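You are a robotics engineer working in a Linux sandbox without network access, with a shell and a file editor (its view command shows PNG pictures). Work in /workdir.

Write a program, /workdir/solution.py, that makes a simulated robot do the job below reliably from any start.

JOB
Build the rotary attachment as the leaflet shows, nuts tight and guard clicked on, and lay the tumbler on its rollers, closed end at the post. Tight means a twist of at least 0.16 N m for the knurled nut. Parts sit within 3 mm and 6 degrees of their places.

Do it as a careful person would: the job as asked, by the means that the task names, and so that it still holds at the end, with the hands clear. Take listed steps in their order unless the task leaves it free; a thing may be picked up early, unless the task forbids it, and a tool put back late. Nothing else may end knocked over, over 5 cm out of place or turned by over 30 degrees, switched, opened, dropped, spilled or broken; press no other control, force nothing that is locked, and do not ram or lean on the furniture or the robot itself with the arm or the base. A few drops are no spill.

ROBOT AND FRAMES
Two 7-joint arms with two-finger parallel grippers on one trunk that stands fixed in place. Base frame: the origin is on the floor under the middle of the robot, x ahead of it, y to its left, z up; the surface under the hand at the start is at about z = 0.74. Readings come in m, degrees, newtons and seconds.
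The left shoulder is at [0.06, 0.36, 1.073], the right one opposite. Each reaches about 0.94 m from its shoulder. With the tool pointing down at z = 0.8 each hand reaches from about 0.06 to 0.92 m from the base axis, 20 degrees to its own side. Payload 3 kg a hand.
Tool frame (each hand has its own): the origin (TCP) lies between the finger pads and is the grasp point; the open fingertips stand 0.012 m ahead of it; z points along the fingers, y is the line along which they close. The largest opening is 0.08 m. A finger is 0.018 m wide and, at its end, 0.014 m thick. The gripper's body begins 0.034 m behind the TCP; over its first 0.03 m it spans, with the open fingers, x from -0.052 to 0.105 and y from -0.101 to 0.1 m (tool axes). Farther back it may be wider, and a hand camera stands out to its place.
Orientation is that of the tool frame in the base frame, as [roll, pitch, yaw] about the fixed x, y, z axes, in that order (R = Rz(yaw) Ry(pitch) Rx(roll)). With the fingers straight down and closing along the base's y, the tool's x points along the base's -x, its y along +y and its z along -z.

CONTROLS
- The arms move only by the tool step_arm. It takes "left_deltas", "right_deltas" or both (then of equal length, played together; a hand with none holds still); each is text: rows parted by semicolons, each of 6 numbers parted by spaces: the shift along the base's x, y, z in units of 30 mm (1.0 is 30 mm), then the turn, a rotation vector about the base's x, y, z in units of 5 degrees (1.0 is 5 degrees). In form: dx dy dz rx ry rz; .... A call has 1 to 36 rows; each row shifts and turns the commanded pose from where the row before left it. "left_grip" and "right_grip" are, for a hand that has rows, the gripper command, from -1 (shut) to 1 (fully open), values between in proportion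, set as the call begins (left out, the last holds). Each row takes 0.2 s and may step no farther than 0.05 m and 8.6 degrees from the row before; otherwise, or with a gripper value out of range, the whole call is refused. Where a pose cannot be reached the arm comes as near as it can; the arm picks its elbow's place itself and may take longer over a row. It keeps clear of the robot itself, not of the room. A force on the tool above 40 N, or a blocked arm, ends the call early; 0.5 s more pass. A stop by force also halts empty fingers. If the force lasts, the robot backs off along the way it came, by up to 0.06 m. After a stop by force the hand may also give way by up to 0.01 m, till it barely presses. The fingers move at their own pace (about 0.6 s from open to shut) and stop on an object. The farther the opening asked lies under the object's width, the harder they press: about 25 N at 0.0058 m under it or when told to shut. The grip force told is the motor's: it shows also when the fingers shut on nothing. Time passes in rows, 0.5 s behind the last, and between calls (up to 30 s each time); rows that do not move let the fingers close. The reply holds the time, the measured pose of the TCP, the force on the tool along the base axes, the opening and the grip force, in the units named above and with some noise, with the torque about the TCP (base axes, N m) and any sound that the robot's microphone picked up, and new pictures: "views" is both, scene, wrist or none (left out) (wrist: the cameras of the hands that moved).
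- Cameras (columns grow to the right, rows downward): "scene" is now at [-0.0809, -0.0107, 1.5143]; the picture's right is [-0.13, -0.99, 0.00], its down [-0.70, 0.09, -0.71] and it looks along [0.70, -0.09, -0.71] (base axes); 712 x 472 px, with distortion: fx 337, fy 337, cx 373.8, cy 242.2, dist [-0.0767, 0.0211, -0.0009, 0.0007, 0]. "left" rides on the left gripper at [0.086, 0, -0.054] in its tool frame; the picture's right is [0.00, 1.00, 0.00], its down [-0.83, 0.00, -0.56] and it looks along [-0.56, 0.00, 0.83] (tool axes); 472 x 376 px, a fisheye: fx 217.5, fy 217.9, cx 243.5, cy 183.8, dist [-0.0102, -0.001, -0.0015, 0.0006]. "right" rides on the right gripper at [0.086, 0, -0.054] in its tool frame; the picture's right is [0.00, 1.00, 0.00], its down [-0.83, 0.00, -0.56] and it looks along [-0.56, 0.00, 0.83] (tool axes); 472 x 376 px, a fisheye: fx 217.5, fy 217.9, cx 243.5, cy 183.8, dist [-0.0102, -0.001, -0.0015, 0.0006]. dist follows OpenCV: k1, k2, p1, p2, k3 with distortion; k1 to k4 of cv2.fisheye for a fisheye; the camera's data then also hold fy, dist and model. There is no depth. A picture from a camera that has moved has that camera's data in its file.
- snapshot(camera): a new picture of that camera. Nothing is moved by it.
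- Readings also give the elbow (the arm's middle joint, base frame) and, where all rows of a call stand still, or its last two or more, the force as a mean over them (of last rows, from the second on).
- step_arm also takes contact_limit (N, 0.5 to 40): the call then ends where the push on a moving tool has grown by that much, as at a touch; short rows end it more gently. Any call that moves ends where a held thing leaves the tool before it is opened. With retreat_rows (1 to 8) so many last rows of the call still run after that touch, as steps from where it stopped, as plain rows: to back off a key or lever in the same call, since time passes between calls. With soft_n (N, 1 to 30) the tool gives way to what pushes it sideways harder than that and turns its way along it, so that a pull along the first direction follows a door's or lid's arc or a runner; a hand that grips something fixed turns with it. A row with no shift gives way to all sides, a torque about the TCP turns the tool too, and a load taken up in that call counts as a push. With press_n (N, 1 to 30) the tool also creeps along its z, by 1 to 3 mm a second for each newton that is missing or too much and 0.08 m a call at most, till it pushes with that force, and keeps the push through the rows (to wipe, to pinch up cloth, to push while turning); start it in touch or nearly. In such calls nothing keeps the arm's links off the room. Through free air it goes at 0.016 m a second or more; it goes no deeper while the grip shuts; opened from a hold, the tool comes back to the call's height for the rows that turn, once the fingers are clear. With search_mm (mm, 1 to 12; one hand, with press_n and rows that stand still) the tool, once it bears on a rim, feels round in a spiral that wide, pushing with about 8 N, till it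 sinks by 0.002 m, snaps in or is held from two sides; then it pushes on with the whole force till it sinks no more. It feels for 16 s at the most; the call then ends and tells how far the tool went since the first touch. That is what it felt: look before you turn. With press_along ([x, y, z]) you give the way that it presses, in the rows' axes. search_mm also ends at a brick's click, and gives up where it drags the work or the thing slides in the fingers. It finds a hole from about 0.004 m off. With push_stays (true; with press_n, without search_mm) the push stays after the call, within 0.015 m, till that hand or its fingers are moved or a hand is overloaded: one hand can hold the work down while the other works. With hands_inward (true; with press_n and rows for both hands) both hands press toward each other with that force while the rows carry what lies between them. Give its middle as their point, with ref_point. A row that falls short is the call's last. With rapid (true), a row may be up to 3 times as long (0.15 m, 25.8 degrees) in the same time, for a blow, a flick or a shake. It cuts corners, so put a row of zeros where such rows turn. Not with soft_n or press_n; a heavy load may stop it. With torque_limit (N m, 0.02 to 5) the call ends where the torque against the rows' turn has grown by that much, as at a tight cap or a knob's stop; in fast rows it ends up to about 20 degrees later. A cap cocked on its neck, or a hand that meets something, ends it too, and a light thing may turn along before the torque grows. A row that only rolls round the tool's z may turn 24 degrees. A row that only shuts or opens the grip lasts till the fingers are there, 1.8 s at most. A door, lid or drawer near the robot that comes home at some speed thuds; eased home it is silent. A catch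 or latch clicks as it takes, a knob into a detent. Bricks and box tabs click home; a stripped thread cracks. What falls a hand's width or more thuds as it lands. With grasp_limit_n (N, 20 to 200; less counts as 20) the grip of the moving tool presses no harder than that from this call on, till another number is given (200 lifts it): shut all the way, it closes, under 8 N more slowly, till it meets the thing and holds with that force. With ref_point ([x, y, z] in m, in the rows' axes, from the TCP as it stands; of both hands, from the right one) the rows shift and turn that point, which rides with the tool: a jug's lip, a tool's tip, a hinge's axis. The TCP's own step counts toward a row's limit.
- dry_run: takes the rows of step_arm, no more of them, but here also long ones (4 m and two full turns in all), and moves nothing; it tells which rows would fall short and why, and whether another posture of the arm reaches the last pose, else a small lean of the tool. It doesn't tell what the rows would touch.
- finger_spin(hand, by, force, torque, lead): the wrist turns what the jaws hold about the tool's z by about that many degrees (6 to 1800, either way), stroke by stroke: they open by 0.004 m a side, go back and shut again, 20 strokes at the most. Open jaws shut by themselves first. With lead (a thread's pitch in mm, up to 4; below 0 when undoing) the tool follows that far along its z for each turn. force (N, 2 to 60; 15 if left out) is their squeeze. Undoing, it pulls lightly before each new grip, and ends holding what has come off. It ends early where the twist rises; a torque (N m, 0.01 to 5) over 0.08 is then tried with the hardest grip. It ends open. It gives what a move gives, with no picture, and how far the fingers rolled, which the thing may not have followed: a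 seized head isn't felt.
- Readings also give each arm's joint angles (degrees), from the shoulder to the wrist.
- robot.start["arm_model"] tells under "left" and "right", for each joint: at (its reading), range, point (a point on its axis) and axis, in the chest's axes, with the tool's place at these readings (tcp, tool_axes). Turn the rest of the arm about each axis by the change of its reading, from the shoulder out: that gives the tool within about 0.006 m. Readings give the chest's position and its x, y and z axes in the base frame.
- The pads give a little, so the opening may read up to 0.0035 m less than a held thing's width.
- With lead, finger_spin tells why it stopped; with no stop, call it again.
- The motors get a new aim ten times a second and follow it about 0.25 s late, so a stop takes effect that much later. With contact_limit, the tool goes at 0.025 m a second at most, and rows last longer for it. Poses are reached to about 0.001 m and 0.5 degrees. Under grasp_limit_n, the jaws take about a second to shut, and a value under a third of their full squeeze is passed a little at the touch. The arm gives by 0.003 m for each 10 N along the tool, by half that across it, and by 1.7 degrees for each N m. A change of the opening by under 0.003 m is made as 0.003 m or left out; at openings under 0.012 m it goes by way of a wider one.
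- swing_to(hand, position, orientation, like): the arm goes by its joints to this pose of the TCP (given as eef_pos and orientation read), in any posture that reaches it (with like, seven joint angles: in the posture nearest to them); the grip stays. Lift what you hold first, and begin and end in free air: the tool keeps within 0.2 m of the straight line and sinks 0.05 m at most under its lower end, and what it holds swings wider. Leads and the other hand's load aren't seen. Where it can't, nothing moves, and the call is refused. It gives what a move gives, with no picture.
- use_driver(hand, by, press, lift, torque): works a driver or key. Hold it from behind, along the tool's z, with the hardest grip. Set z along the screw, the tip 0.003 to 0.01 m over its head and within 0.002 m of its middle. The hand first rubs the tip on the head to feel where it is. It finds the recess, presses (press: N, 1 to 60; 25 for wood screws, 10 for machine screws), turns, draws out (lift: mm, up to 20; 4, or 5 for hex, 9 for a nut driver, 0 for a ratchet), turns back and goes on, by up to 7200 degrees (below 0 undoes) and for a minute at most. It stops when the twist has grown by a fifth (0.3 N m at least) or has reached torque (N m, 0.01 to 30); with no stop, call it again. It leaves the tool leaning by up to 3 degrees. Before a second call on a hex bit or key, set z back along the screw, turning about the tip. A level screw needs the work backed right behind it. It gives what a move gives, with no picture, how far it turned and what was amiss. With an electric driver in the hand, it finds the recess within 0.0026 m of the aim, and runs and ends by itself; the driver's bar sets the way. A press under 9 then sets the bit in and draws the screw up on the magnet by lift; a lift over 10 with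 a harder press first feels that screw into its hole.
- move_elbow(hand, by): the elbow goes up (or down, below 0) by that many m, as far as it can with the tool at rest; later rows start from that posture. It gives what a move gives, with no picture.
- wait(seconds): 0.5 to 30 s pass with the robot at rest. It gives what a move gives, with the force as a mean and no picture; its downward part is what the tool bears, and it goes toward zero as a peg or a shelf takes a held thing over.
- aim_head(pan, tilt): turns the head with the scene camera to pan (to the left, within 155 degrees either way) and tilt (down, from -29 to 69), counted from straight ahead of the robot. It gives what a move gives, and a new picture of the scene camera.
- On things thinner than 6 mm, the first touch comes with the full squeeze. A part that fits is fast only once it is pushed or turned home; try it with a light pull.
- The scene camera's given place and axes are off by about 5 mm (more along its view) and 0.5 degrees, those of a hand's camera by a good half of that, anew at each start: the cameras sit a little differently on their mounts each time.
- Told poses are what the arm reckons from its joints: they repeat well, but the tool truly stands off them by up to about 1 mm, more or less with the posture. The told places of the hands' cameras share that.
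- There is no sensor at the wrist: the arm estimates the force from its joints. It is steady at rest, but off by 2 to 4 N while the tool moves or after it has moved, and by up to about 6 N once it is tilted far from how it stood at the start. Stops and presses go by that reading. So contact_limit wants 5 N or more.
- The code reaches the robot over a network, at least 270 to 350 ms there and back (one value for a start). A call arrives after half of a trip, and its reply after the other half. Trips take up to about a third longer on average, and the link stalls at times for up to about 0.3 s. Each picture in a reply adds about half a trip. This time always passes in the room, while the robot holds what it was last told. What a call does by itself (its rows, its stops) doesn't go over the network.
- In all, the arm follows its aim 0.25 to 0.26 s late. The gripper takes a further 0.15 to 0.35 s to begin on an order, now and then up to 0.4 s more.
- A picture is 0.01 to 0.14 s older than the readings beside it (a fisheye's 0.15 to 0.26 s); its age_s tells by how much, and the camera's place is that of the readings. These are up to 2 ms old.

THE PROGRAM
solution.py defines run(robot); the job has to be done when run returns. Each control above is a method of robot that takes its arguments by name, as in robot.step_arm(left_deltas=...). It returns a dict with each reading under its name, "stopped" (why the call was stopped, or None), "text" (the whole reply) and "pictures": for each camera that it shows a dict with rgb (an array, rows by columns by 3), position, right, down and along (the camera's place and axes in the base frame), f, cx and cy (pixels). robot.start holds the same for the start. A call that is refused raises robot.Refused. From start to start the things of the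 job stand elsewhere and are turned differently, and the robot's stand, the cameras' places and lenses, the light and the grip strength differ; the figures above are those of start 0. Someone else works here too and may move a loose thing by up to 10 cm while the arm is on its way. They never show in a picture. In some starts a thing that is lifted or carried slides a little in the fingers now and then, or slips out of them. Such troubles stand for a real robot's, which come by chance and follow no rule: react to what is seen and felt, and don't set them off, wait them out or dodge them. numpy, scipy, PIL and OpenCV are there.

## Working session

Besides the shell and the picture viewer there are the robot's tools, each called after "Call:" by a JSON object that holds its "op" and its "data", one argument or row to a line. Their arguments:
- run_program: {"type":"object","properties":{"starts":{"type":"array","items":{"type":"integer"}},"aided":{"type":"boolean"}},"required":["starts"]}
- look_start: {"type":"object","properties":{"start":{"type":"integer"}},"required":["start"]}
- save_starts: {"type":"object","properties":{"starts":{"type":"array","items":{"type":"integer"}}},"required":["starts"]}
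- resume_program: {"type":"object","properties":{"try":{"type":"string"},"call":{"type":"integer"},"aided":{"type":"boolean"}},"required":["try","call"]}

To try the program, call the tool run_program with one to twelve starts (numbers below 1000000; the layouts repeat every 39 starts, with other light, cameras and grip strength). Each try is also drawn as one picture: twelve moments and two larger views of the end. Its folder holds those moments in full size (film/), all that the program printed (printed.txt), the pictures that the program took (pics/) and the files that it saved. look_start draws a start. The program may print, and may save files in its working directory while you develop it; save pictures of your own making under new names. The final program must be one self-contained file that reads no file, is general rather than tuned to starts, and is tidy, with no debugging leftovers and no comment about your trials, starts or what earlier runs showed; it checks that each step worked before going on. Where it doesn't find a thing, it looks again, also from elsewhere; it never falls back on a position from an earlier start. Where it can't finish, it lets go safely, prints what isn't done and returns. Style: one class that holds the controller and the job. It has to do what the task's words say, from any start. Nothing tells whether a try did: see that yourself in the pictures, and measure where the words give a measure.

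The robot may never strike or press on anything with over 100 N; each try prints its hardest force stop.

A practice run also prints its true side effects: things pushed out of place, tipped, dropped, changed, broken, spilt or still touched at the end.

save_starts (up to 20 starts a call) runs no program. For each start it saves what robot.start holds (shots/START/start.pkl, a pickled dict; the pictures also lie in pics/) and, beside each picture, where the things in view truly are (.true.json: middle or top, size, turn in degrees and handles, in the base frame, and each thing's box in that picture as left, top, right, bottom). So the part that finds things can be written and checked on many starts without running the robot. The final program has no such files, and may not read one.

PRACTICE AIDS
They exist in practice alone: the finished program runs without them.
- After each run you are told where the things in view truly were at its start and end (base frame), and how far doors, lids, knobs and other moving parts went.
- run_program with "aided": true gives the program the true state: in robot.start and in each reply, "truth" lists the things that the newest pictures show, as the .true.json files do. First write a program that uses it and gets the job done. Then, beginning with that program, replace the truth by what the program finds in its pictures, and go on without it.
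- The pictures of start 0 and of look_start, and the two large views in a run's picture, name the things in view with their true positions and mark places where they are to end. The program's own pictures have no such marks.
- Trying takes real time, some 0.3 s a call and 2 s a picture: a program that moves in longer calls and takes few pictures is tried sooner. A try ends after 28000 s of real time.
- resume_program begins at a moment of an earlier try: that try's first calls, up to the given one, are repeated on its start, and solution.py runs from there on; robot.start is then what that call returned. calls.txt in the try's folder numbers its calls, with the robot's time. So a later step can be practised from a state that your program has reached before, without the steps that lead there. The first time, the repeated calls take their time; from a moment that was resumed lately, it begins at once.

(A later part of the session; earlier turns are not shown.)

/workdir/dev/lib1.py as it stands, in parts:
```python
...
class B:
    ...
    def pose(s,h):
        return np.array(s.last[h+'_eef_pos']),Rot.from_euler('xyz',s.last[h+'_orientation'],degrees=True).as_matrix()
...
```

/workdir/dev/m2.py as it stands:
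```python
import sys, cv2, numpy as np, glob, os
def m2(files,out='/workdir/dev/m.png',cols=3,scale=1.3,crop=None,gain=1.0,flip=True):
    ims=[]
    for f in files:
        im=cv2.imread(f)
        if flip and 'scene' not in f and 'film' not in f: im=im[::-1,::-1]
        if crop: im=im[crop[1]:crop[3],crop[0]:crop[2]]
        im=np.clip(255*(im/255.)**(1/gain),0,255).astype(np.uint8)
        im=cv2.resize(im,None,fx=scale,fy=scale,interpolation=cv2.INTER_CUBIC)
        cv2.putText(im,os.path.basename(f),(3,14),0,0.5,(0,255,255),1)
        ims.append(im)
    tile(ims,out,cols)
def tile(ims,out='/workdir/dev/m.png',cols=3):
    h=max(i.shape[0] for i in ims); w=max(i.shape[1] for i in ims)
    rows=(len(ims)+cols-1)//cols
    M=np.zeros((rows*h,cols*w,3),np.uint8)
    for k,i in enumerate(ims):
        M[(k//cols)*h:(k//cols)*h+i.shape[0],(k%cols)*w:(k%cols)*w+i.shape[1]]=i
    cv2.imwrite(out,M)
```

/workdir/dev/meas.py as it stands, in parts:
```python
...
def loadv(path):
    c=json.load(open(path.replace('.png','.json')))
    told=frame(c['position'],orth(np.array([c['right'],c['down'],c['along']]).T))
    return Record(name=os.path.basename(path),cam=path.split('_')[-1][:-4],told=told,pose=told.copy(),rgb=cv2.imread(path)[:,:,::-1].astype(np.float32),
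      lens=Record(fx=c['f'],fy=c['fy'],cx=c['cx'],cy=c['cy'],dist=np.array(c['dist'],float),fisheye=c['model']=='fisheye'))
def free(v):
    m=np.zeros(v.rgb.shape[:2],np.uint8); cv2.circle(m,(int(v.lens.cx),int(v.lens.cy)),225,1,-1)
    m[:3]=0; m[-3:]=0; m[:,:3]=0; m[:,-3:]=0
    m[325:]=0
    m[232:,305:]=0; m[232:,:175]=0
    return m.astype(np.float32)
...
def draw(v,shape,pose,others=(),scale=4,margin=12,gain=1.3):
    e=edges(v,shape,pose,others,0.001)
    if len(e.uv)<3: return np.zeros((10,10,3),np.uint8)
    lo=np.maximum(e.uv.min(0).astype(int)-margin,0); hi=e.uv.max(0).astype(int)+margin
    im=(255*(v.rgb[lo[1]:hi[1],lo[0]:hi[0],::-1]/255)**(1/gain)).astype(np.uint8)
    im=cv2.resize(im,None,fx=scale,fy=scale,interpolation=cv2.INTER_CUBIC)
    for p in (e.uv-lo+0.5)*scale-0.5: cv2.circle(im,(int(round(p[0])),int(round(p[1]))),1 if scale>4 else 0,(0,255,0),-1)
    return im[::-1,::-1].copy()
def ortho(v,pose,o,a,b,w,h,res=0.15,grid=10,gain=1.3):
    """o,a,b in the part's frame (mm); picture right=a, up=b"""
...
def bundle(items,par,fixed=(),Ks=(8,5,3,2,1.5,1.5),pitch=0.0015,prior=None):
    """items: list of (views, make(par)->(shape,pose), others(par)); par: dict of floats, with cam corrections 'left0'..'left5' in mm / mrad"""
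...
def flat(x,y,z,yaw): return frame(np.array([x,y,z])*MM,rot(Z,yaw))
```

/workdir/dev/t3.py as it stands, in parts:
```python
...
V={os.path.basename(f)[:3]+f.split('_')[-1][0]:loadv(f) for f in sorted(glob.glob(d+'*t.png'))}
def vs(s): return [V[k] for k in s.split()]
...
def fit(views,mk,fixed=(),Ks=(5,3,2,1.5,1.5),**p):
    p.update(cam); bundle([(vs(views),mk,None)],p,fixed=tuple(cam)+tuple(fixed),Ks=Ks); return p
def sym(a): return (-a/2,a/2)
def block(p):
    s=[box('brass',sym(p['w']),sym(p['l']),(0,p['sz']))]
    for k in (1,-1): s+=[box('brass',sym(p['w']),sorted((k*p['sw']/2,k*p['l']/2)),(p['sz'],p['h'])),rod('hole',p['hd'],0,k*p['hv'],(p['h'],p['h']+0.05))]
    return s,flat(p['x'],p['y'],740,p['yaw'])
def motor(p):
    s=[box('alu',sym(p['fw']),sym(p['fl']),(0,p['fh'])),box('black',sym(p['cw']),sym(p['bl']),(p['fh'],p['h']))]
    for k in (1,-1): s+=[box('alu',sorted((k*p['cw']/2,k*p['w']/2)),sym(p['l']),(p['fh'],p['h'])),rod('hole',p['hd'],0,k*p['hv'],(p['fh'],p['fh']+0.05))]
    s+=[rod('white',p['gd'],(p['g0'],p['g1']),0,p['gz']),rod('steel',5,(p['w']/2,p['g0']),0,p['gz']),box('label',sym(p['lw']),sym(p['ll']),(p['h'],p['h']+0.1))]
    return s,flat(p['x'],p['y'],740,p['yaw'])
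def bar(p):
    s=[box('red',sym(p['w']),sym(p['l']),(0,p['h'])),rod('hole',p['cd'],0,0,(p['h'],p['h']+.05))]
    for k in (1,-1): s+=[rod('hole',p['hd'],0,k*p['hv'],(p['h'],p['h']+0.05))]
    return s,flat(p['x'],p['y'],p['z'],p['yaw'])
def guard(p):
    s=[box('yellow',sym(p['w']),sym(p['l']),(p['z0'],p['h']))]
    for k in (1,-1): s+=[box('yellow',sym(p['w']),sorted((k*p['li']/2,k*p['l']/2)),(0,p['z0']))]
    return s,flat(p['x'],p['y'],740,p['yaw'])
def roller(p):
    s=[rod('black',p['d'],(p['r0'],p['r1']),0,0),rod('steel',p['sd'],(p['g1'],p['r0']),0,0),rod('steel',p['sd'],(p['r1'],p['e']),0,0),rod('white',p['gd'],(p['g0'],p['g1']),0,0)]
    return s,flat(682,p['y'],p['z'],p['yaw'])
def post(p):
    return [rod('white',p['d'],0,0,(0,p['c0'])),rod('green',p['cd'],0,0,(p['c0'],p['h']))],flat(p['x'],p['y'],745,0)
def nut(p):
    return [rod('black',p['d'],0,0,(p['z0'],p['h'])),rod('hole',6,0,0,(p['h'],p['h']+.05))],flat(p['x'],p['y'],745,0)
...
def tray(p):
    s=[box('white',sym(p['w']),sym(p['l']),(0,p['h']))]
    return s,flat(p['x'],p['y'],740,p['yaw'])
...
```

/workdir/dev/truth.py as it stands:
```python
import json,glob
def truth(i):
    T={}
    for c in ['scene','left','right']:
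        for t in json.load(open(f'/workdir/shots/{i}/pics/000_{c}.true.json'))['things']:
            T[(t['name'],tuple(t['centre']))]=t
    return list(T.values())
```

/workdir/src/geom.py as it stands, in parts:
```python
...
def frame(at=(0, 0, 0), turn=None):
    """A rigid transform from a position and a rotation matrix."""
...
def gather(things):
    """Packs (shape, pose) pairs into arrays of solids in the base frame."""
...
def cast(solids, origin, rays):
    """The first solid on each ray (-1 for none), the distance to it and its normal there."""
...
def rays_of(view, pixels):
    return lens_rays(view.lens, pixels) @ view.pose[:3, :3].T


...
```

View /workdir/dev/m.png

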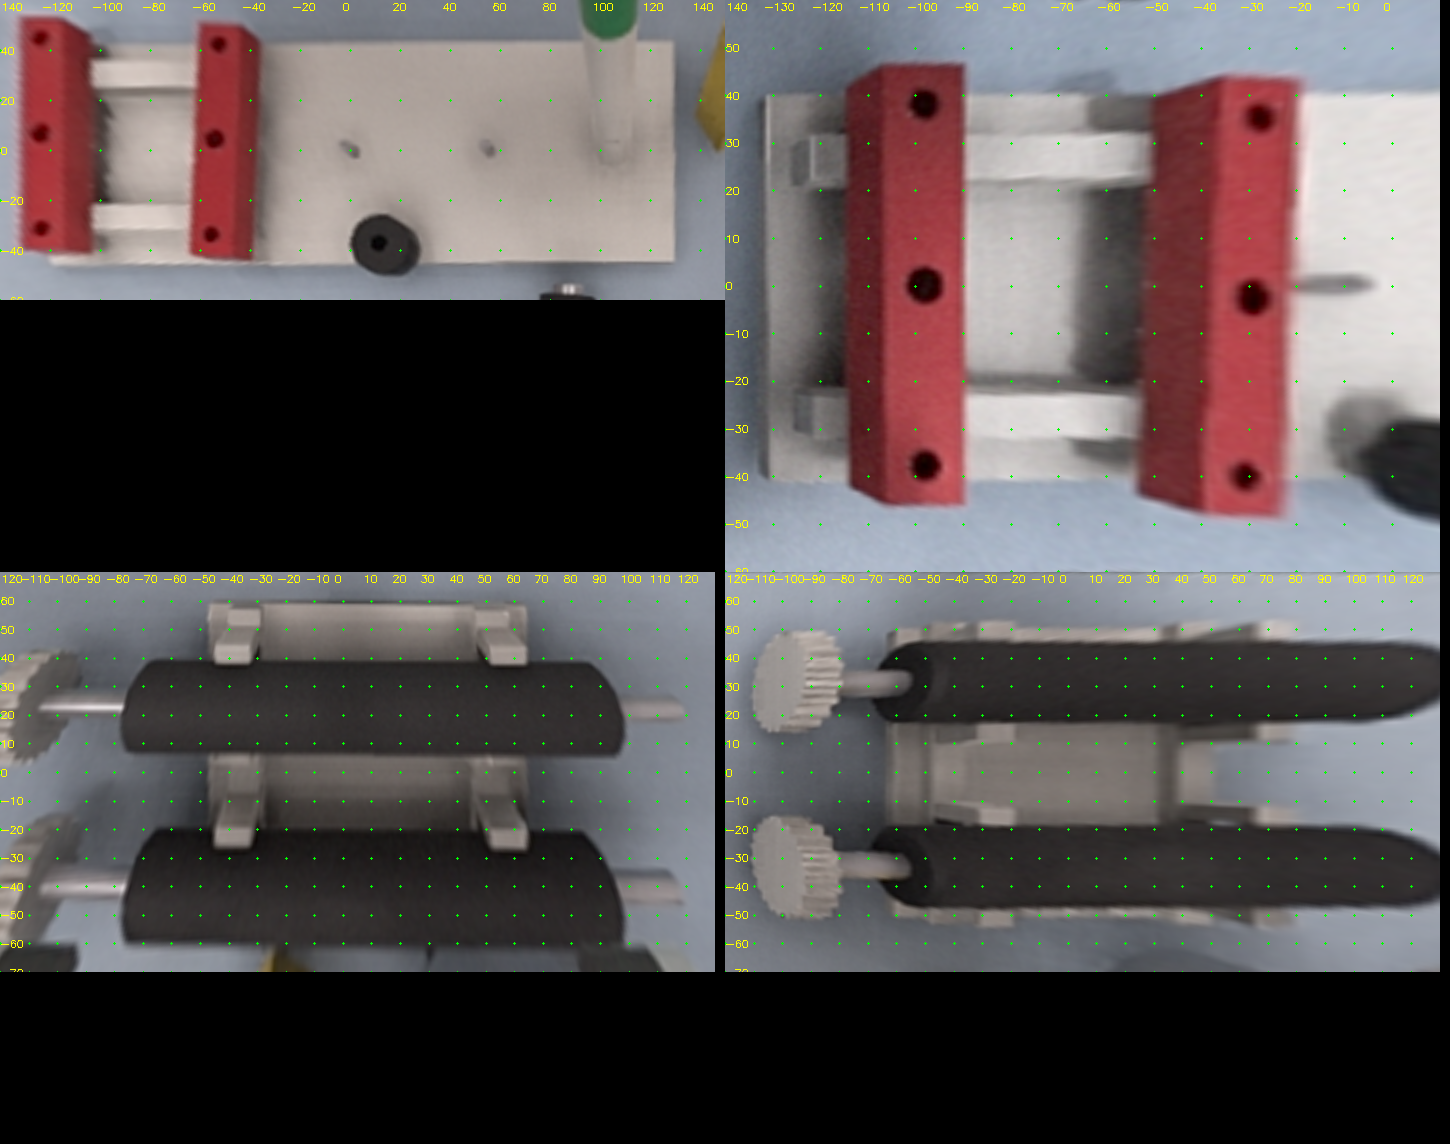

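View /workdir/dev/m1.png

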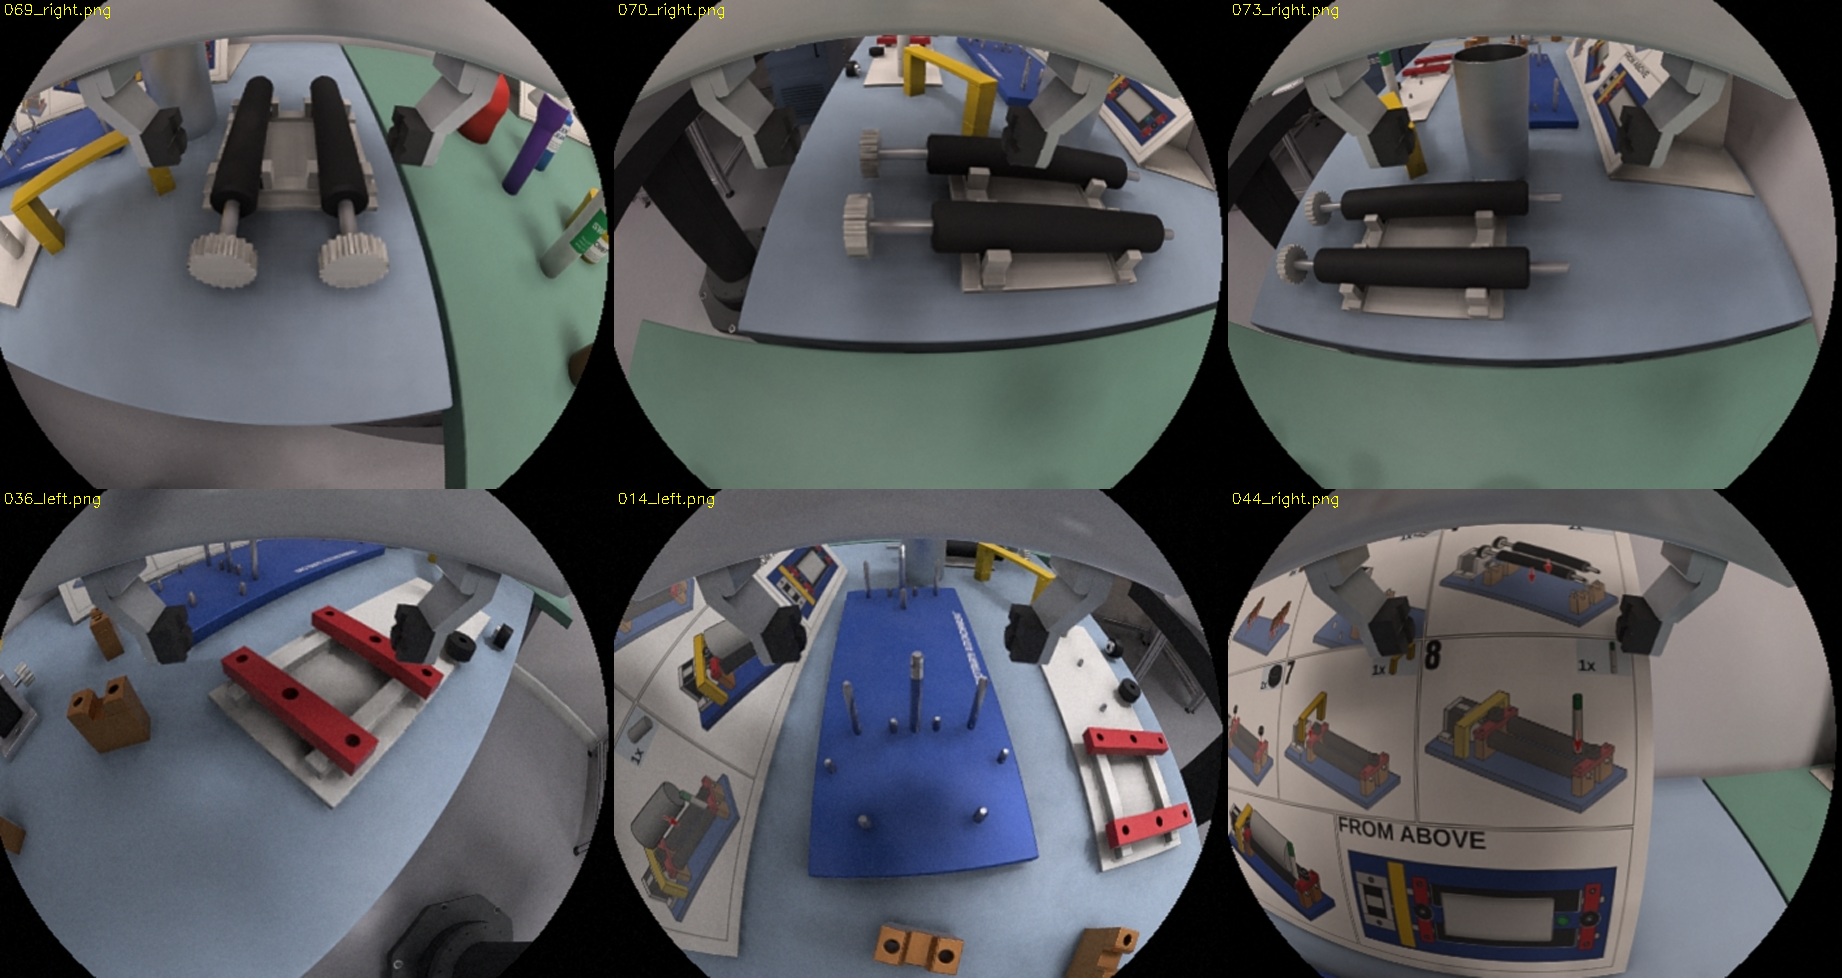

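```bash
cd /workdir/dev && cat > t5.py <<'EOF'
from t3 import *
import t3
def leaf(p):
    b=box('white',(0,p['t']),sym(p['w']),(0,p['h']))
    b.pose=frame((0,0,0),rot(Y,p['tilt']))@b.pose
    return [b],flat(p['x'],p['y'],740+p['z'],p['yaw'])
ims=[]
p=fit('002l 003l 005l 010l 011l 012l 014l 015l 017l 049r 051r 052r 053r 055r 066r 073r 074r 070r',leaf,fixed=('t',),x=848,y=-42,z=1,yaw=-1,w=430,h=300,t=1,tilt=28,Ks=(14,10,8,5,3,2))
for k in '002l 014l 073r 051r'.split(): ims.append(draw(V[k],*leaf(p),scale=1.2))
# joint: plate + blocks + motor + tumbler with free cameras
P=dict(par); P.update(z0=1,th=13)
def plate(p):
    s=[box('blue',(-p['bl']/2,p['bl']/2),(-p['bw']/2,p['bw']/2),(p['z0'],p['th']))]; z=p['th']
    for k in (1,-1):
        s+=[rod('steel',p['md'],p['mu'],k*p['mv'],(z,p['mh'])),rod('steel',p['gd'],p['gu'],k*p['gv'],(z,p['gh']))]
        for u in (p['u1'],p['u2']): s+=[rod('steel',p['ld'],u,k*p['lv'],(z,p['lh'])),rod('steel',p['sd'],u,k*p['sv'],(z,p['sh']))]
    for u in (p['u1'],p['u2']): s+=[rod('steel',p['td'],u,0,(z,p['t0'])),rod('steel',p['tD'],u,0,(p['t0'],p['t1']))]
    s.append(rod('steel',p['pd'],p['pu'],0,(z,p['ph'])))
    return s,flat(p['bx'],p['by'],740,p['byaw'])
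bv=vs('010l 011l 012l 014l 015l 017l 018l 049r 051r 052r 053r 055r 056r 057r 059r 064r 066r')
P.update(kx=656,ky=171,kyaw=151,k2x=753,k2y=145,k2yaw=77,gx=633,gy=-196,gyaw=31,rx=595,ry=100,ryaw=-90,r2x=592,r2y=36,r2yaw=-92)
b1=lambda p: block(dict(x=p['kx'],y=p['ky'],yaw=p['kyaw'],w=16,l=34,h=35,sz=26,sw=9,hd=6,hv=11))
b2=lambda p: block(dict(x=p['k2x'],y=p['k2y'],yaw=p['k2yaw'],w=16,l=34,h=35,sz=26,sw=9,hd=6,hv=11))
g1=lambda p: guard(dict(x=p['gx'],y=p['gy'],yaw=p['gyaw'],w=19,l=112,h=54,z0=50,li=84))
r1=lambda p: bar(dict(x=p['rx'],y=p['ry'],z=753,yaw=p['ryaw'],w=16,l=86,h=10,cd=7,hd=6,hv=35))
r2=lambda p: bar(dict(x=p['r2x'],y=p['r2y'],z=753,yaw=p['r2yaw'],w=16,l=86,h=10,cd=7,hd=6,hv=35))
bundle([(bv,plate,None),(vs('018l 020l 021l 023l 036l 037l 012l'),b1,None),(vs('010l 011l 012l 014l 015l 018l 020l'),b2,None),(vs('064r 065r 066r 057r 056r 068r 059r'),g1,None),(vs('018l 034l 036l 037l 023l 014l 056r 057r 059r'),r1,None),(vs('018l 034l 036l 037l 014l 056r 057r 059r'),r2,None)],P,fixed=('tz',),Ks=(3,2,1.5,1.5),pitch=0.002)
pickle.dump(P,open('par2.pkl','wb'))
B=plate(P)[1]
ims+=[ortho(V['014l'],B,(-140,70,-5),-Y,Z,60,30,0.1,5),ortho(V['057r'],B,(100,-60,-5),X,Z,60,30,0.1,5)]
tile(ims,cols=3)
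EOF
python t5.py
```

```text
n 1244 median abs px 0.343 {'x': 846.64, 'y': -41.21, 'z': 1.55, 'yaw': -1.46, 'w': 422.02, 'h': 295.45, 'tilt': 29.94}
n 19216 median abs px 0.316 {'bx': 756.64, 'by': -30.4, 'byaw': -86.29, 'th': 12.93, 'bl': 280.03, 'bw': 120.0, 'left0': -2.44, 'left1': 2.57, 'left2': 0.38, 'left3': 7.58, 'left4': 1.12, 'left5': -2.45, 'right0': -2.61, 'right1': -2.02, 'right2': 3.76, 'right3': -2.21, 'right4': -8.51, 'right5': -2.12, 'mu': -113.57, 'mv': 28.96, 'md': 3.15, 'mh': 25.49, 'gu': -79.9, 'gv': 49.8, 'gd': 3.28, 'gh': 23.83, 'u1': -54.51, 'u2': 118.46, 'lv': 35.96, 'sv': 13.03, 'ld': 3.47, 'sd': 3.43, 'lh': 56.16, 'sh': 23.4, 'td': 5.49, 'tD': 4.05, 't0': 58.82, 't1': 73.0, 'pu': 90.47, 'pd': 4.96, 'ph': 34.98, 'z0': 2.74, 'kx': 655.84, 'ky': 171.49, 'kyaw': 151.17, 'k2x': 752.61, 'k2y': 145.84, 'k2yaw': 77.8, 'gx': 633.58, 'gy': -196.48, 'gyaw': 31.17, 'rx': 595.15, 'ry': 100.42, 'ryaw': -89.89, 'r2x': 592.79, 'r2y': 36.46, 'r2yaw': -92.31}
```

View /workdir/dev/m.png

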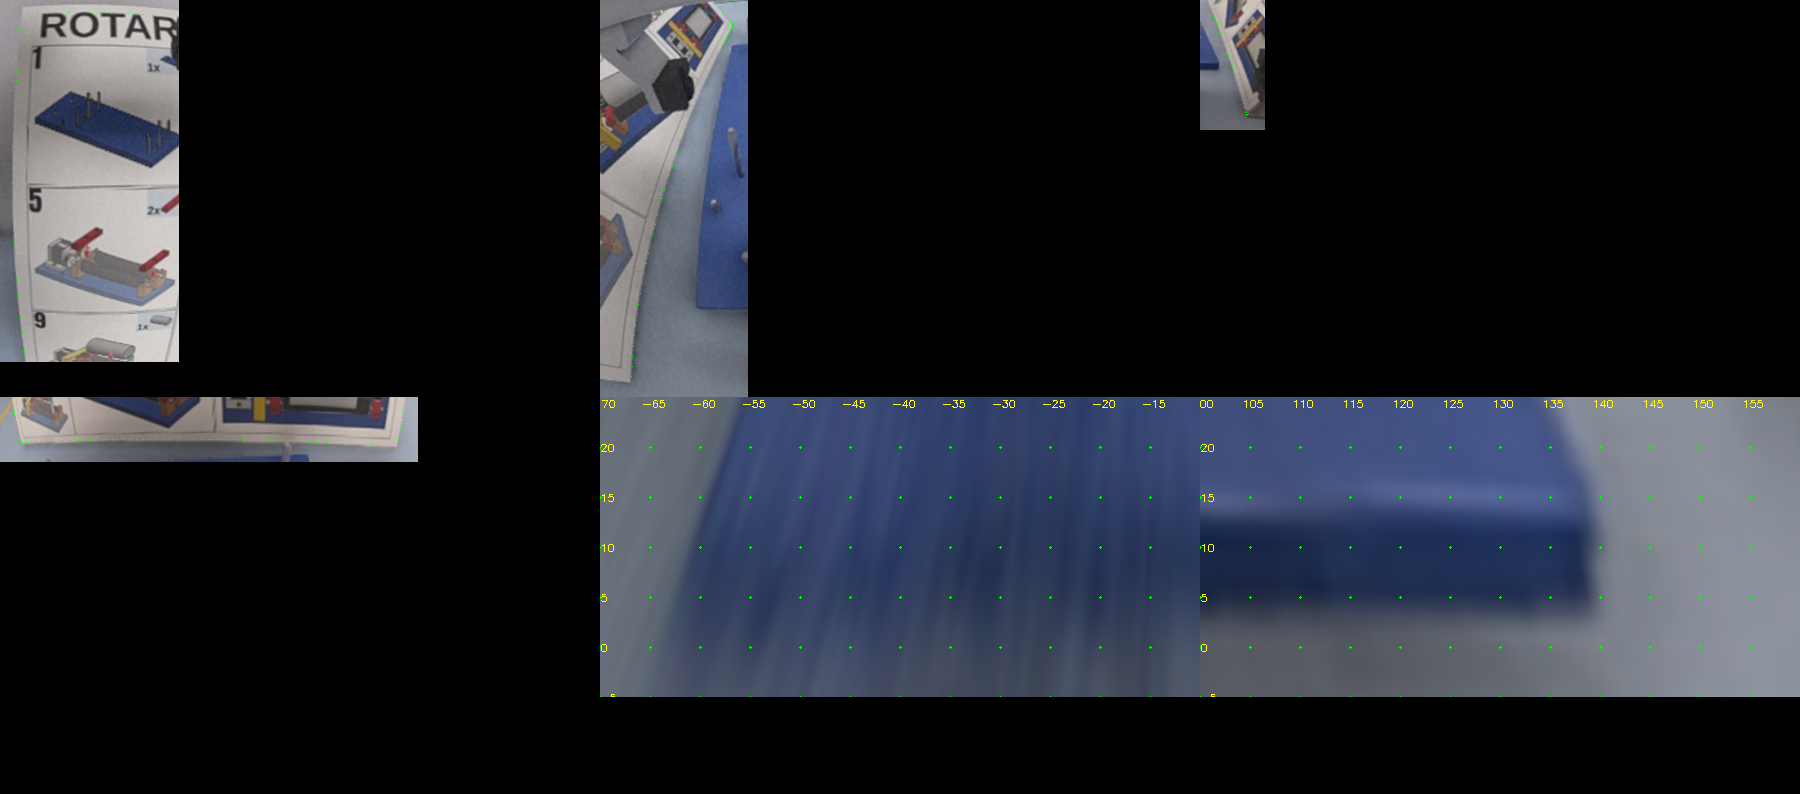

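```bash
cd /workdir
cd dev && cat > t6.py <<'EOF'
from meas import *
np.set_printoptions(precision=2,suppress=True,linewidth=200)
for run in ('005_start0','009_start2'):
  for f in sorted(glob.glob('/workdir/runs/%s/pics/*_left.png'%run))[:16]:
    v=loadv(f); m=free(v)>0
    yy,xx=np.nonzero(m[::3,::3]); px=np.stack([xx,yy],1)*3
    r=rays_of(v,px); o=v.pose[:3,3]; t=(0.74-o[2])/r[:,2]; P=o+t[:,None]*r
    ok=(t>0)&(P[:,0]>.55)&(P[:,0]<.84)&(P[:,1]>-.3)&(P[:,1]<.45)
    c=v.rgb[px[:,1],px[:,0]][ok]
    L=np.log(c+8); br=L[:,2]-L[:,0]
    body=np.median(v.rgb[345:370,150:330].reshape(-1,3),0); bb=np.log(body[2]+8)-np.log(body[0]+8)
    k=(br-bb>0.08)&(br-bb<0.4)
    print(v.name,'body',body,'table',np.median(c[k],0),'frac %.2f'%k.mean(), 'mean %.0f'%v.rgb[m].mean())
EOF
python t6.py
```

```text
000_left.png body [124. 123. 127.] table [150. 165. 187.] frac 0.56 mean 136
002_left.png body [102. 103. 110.] table [nan nan nan] frac nan mean 132
003_left.png body [ 98.  98. 105.] table [nan nan nan] frac nan mean 126
005_left.png body [106. 106. 111.] table [nan nan nan] frac nan mean 131
006_left.png body [101. 102. 110.] table [124. 136. 157.] frac 1.00 mean 128
007_left.png body [ 98. 101. 109.] table [100. 111. 127.] frac 0.65 mean 107
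008_left.png body [82. 82. 90.] table [ 84.   92.5 106. ] frac 0.51 mean 92
010_left.png body [120. 120. 126.] table [135. 149. 170.] frac 0.55 mean 131
011_left.png body [112. 113. 120.] table [120. 133. 154.] frac 0.48 mean 107
012_left.png body [126. 127. 134.] table [130. 144. 166.] frac 0.49 mean 120
014_left.png body [ 99.  98. 103.] table [116. 127. 145.] frac 0.45 mean 109
015_left.png body [105. 106. 111.] table [110. 122. 141.] frac 0.55 mean 110
017_left.png body [116. 114. 121.] table [116. 129. 149.] frac 0.38 mean 100
018_left.png body [122. 122. 128.] table [129. 143. 163.] frac 0.61 mean 132
020_left.png body [105. 106. 111.] table [107. 119. 136.] frac 0.67 mean 113
021_left.png body [119. 117. 124.] table [118. 131. 150.] frac 0.59 mean 114
000_left.png body [156. 136. 130.] table [121. 119. 128.] frac 0.64 mean 95
001_left.png body [116. 102.  99.] table [128. 126. 135.] frac 0.60 mean 113
002_left.png body [117. 104. 102.] table [132. 130. 139.] frac 0.58 mean 114
003_left.png body [109.  95.  92.] table [125. 123. 132.] frac 0.59 mean 100
005_left.png body [104.  90.  88.] table [132. 130. 139.] frac 0.61 mean 112
numpy/_core/fromnumeric.py:3860: RuntimeWarning: Mean of empty slice.
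  return _methods._mean(a, axis=axis, dtype=dtype,
numpy/_core/_methods.py:136: RuntimeWarning: invalid value encountered in divide
  ret = um.true_divide(
/workdir/dev/t6.py:13: RuntimeWarning: Mean of empty slice.
  print(v.name,'body',body,'table',np.median(c[k],0),'frac %.2f'%k.mean(), 'mean %.0f'%v.rgb[m].mean())
numpy/_core/_methods.py:144: RuntimeWarning: invalid value encountered in scalar divide
  ret = ret.dtype.type(ret / rcount)
```

```bash
cd /workdir/dev && cat > t7.py <<'EOF'
from t3 import *
from truth import truth
import collections
np.set_printoptions(precision=2,suppress=True,linewidth=200)
def things(i):
    out=[]
    for t in truth(i):
        x,y,z=np.array(t['centre'])*1000; n=t['name']; yaw=t['yaw']
        if n=='rotary base': out.append(([box('blue',(-140,140),(-60,60),(3,13))],flat(x,y,740,yaw)))
        if n=='bearing block': out.append(block(dict(x=x,y=y,yaw=yaw,w=16,l=34,h=35,sz=26,sw=9,hd=6,hv=11)))
        if n=='stepper motor':
            c=np.array([x,y,0])-9*rot(Z,yaw)[:,0]
            out.append(motor(dict(x=c[0],y=c[1],yaw=yaw,fw=42,fl=72,fh=6,cw=26,bl=42,h=46,w=42,l=42,hd=6,hv=29,gd=19,g0=28,g1=38,gz=24.5,lw=20,ll=14)))
        if n=='keeper bar' and t['tilt']==0: out.append(bar(dict(x=x,y=y,z=z-5,yaw=yaw,w=16,l=86,h=10,cd=7,hd=6,hv=35)))
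        if n=='gear guard': out.append(guard(dict(x=x,y=y,yaw=yaw,w=19,l=112,h=54,z0=50,li=84)))
        if n=='drive roller':
            s,_=roller(dict(y=y,z=z,yaw=0,d=26,r0=-66,r1=83.5,sd=8,g0=-107.5,g1=-97.5,gd=30,e=108)); s[0].stuff='rubber'; s[3].stuff='gear'; out.append((s,flat(x,y,z,0)))
        if n=='stop post':
            s,T=post(dict(x=x,y=y,d=14,cd=14,c0=78,h=96)); s[0].stuff='post'; out.append((s,T)); out.append(tray(dict(x=x,y=y+105,yaw=0,w=90,l=258,h=5)))
            out.append(([box('table',(-70,250),(-300,420),(-5,0))],flat(x,y,740,0)))
        if n=='knurled nut' and t['tilt']==0:
            s,T=nut(dict(x=x,y=y,d=22,z0=5,h=15)); s[0].stuff='nut'; T[2,3]=z/1000-.0075; out.append((s,T))
        if n=='steel tumbler': out.append(([rod('cup',56,0,0,(0,112)),rod('inside',52,0,0,(112,112.1))],flat(x,y,740,0)))
    return out
D=collections.defaultdict(list)
files=[(i,f) for i in range(39) for f in glob.glob('/workdir/shots/%d/pics/000_*t.png'%i)]+[(i,f) for i in (1,2,3,6,7,37) for f in glob.glob('/workdir/runs/009_start%d/pics/00[1-9]*t.png'%i)]+[(0,f) for f in glob.glob(d+'0[1-9]*t.png')][::2]
for i,f in files:
    v=loadv(f); m=free(v)>0; S=gather(things(i))
    yy,xx=np.nonzero(m); lab=np.full(m.shape,-1)
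    idx,_,_=cast(S,v.pose[:3,3],rays_of(v,np.stack([xx,yy],1))); lab[yy,xx]=idx
    body=np.median(v.rgb[345:370,150:330].reshape(-1,3),0)
    n=cv2.GaussianBlur(v.rgb,(0,0),0.8)/body; L=np.log(n+0.1)
    F=np.stack([L[...,0]-L[...,1],L[...,2]-L[...,1],np.log(n.mean(2)+0.1)],-1)
    for s in set(S.stuff):
        k=cv2.erode(np.isin(lab,np.nonzero(S.stuff==s)[0]).astype(np.uint8),np.ones((5,5)))>0
        if k.sum()>12: D[s].append(np.r_[np.percentile(F[k],[15,50,85],axis=0).T.ravel()])
for s,a in D.items():
    a=np.array(a); print('%-7s n%3d'%(s,len(a)),' | '.join('%s %5.2f %5.2f %5.2f (med %5.2f..%5.2f)'%(c,*np.median(a[:,3*j:3*j+3],0),*np.percentile(a[:,3*j+1],[4,96])) for j,c in enumerate(('rg','bg','l'))))
EOF
time python t7.py
```

```text
brass   n151 rg  0.24  0.29  0.34 (med  0.24.. 0.33) | bg -0.44 -0.37 -0.27 (med -0.43..-0.28) | l -0.43 -0.32 -0.17 (med -0.60..-0.05)
post    n100 rg -0.00  0.01  0.01 (med -0.02.. 0.03) | bg -0.05 -0.04 -0.03 (med -0.06..-0.01) | l  0.20  0.28  0.33 (med  0.03.. 0.59)
red     n142 rg  0.94  1.09  1.16 (med  0.77.. 1.19) | bg  0.03  0.07  0.09 (med  0.02.. 0.10) | l -0.31 -0.19 -0.09 (med -0.53.. 0.22)
blue    n156 rg -0.34 -0.30 -0.22 (med -0.34..-0.25) | bg  0.46  0.54  0.57 (med  0.50.. 0.56) | l -0.33 -0.20 -0.13 (med -0.47.. 0.09)
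black   n 87 rg -0.00  0.02  0.04 (med -0.02.. 0.06) | bg  0.01  0.03  0.06 (med -0.02.. 0.08) | l -1.18 -1.08 -0.81 (med -1.40..-0.59)
table   n159 rg -0.12 -0.11 -0.09 (med -0.13..-0.08) | bg  0.07  0.08  0.09 (med  0.06.. 0.11) | l  0.08  0.30  0.44 (med  0.05.. 0.64)
white   n157 rg -0.00  0.00  0.01 (med -0.02.. 0.03) | bg -0.05 -0.04 -0.03 (med -0.06..-0.02) | l  0.39  0.59  0.68 (med  0.25.. 0.92)
alu     n108 rg -0.04 -0.02 -0.00 (med -0.08.. 0.02) | bg  0.01  0.03  0.06 (med -0.01.. 0.09) | l  0.04  0.14  0.23 (med -0.29.. 0.51)
yellow  n122 rg  0.15  0.16  0.17 (med  0.13.. 0.20) | bg -1.17 -1.06 -0.84 (med -1.20..-0.85) | l -0.16  0.13  0.23 (med -0.30.. 0.49)
cup     n119 rg -0.11 -0.09 -0.05 (med -0.12..-0.05) | bg  0.05  0.08  0.11 (med  0.04.. 0.10) | l -0.20 -0.11 -0.03 (med -0.32.. 0.14)
rubber  n123 rg -0.00  0.02  0.03 (med -0.01.. 0.04) | bg -0.01  0.01  0.03 (med -0.02.. 0.03) | l -1.09 -0.90 -0.77 (med -1.17..-0.67)
gear    n 83 rg -0.02 -0.01  0.01 (med -0.03.. 0.02) | bg -0.03 -0.02 -0.01 (med -0.05..-0.00) | l  0.20  0.35  0.45 (med  0.06.. 0.64)
inside  n 73 rg -0.02 -0.00  0.02 (med -0.04.. 0.02) | bg  0.00  0.02  0.04 (med -0.01.. 0.05) | l -1.26 -1.03 -0.88 (med -1.30..-0.69)
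green   n 66 rg -0.83 -0.76 -0.57 (med -0.84..-0.58) | bg -0.46 -0.42 -0.35 (med -0.48..-0.30) | l -0.49 -0.35 -0.23 (med -0.64..-0.09)
nut     n 68 rg  0.01  0.03  0.05 (med -0.02.. 0.07) | bg -0.02  0.00  0.02 (med -0.04.. 0.04) | l -1.14 -0.96 -0.79 (med -1.27..-0.57)
steel   n 37 rg -0.03 -0.01 -0.01 (med -0.04.. 0.01) | bg  0.01  0.02  0.04 (med -0.01.. 0.06) | l -0.04  0.14  0.25 (med -0.20.. 0.33)
label   n 24 rg  0.00  0.01  0.02 (med -0.02.. 0.03) | bg -0.04 -0.04 -0.04 (med -0.06..-0.02) | l  0.33  0.48  0.58 (med -0.02.. 0.80)
hole    n 11 rg  0.35  0.41  0.93 (med  0.34.. 1.05) | bg -0.48 -0.43  0.03 (med -0.46.. 0.05) | l -1.10 -0.44 -0.12 (med -1.12..-0.17)
real	0m17.339s
user	0m30.930s
sys	0m1.848s
```

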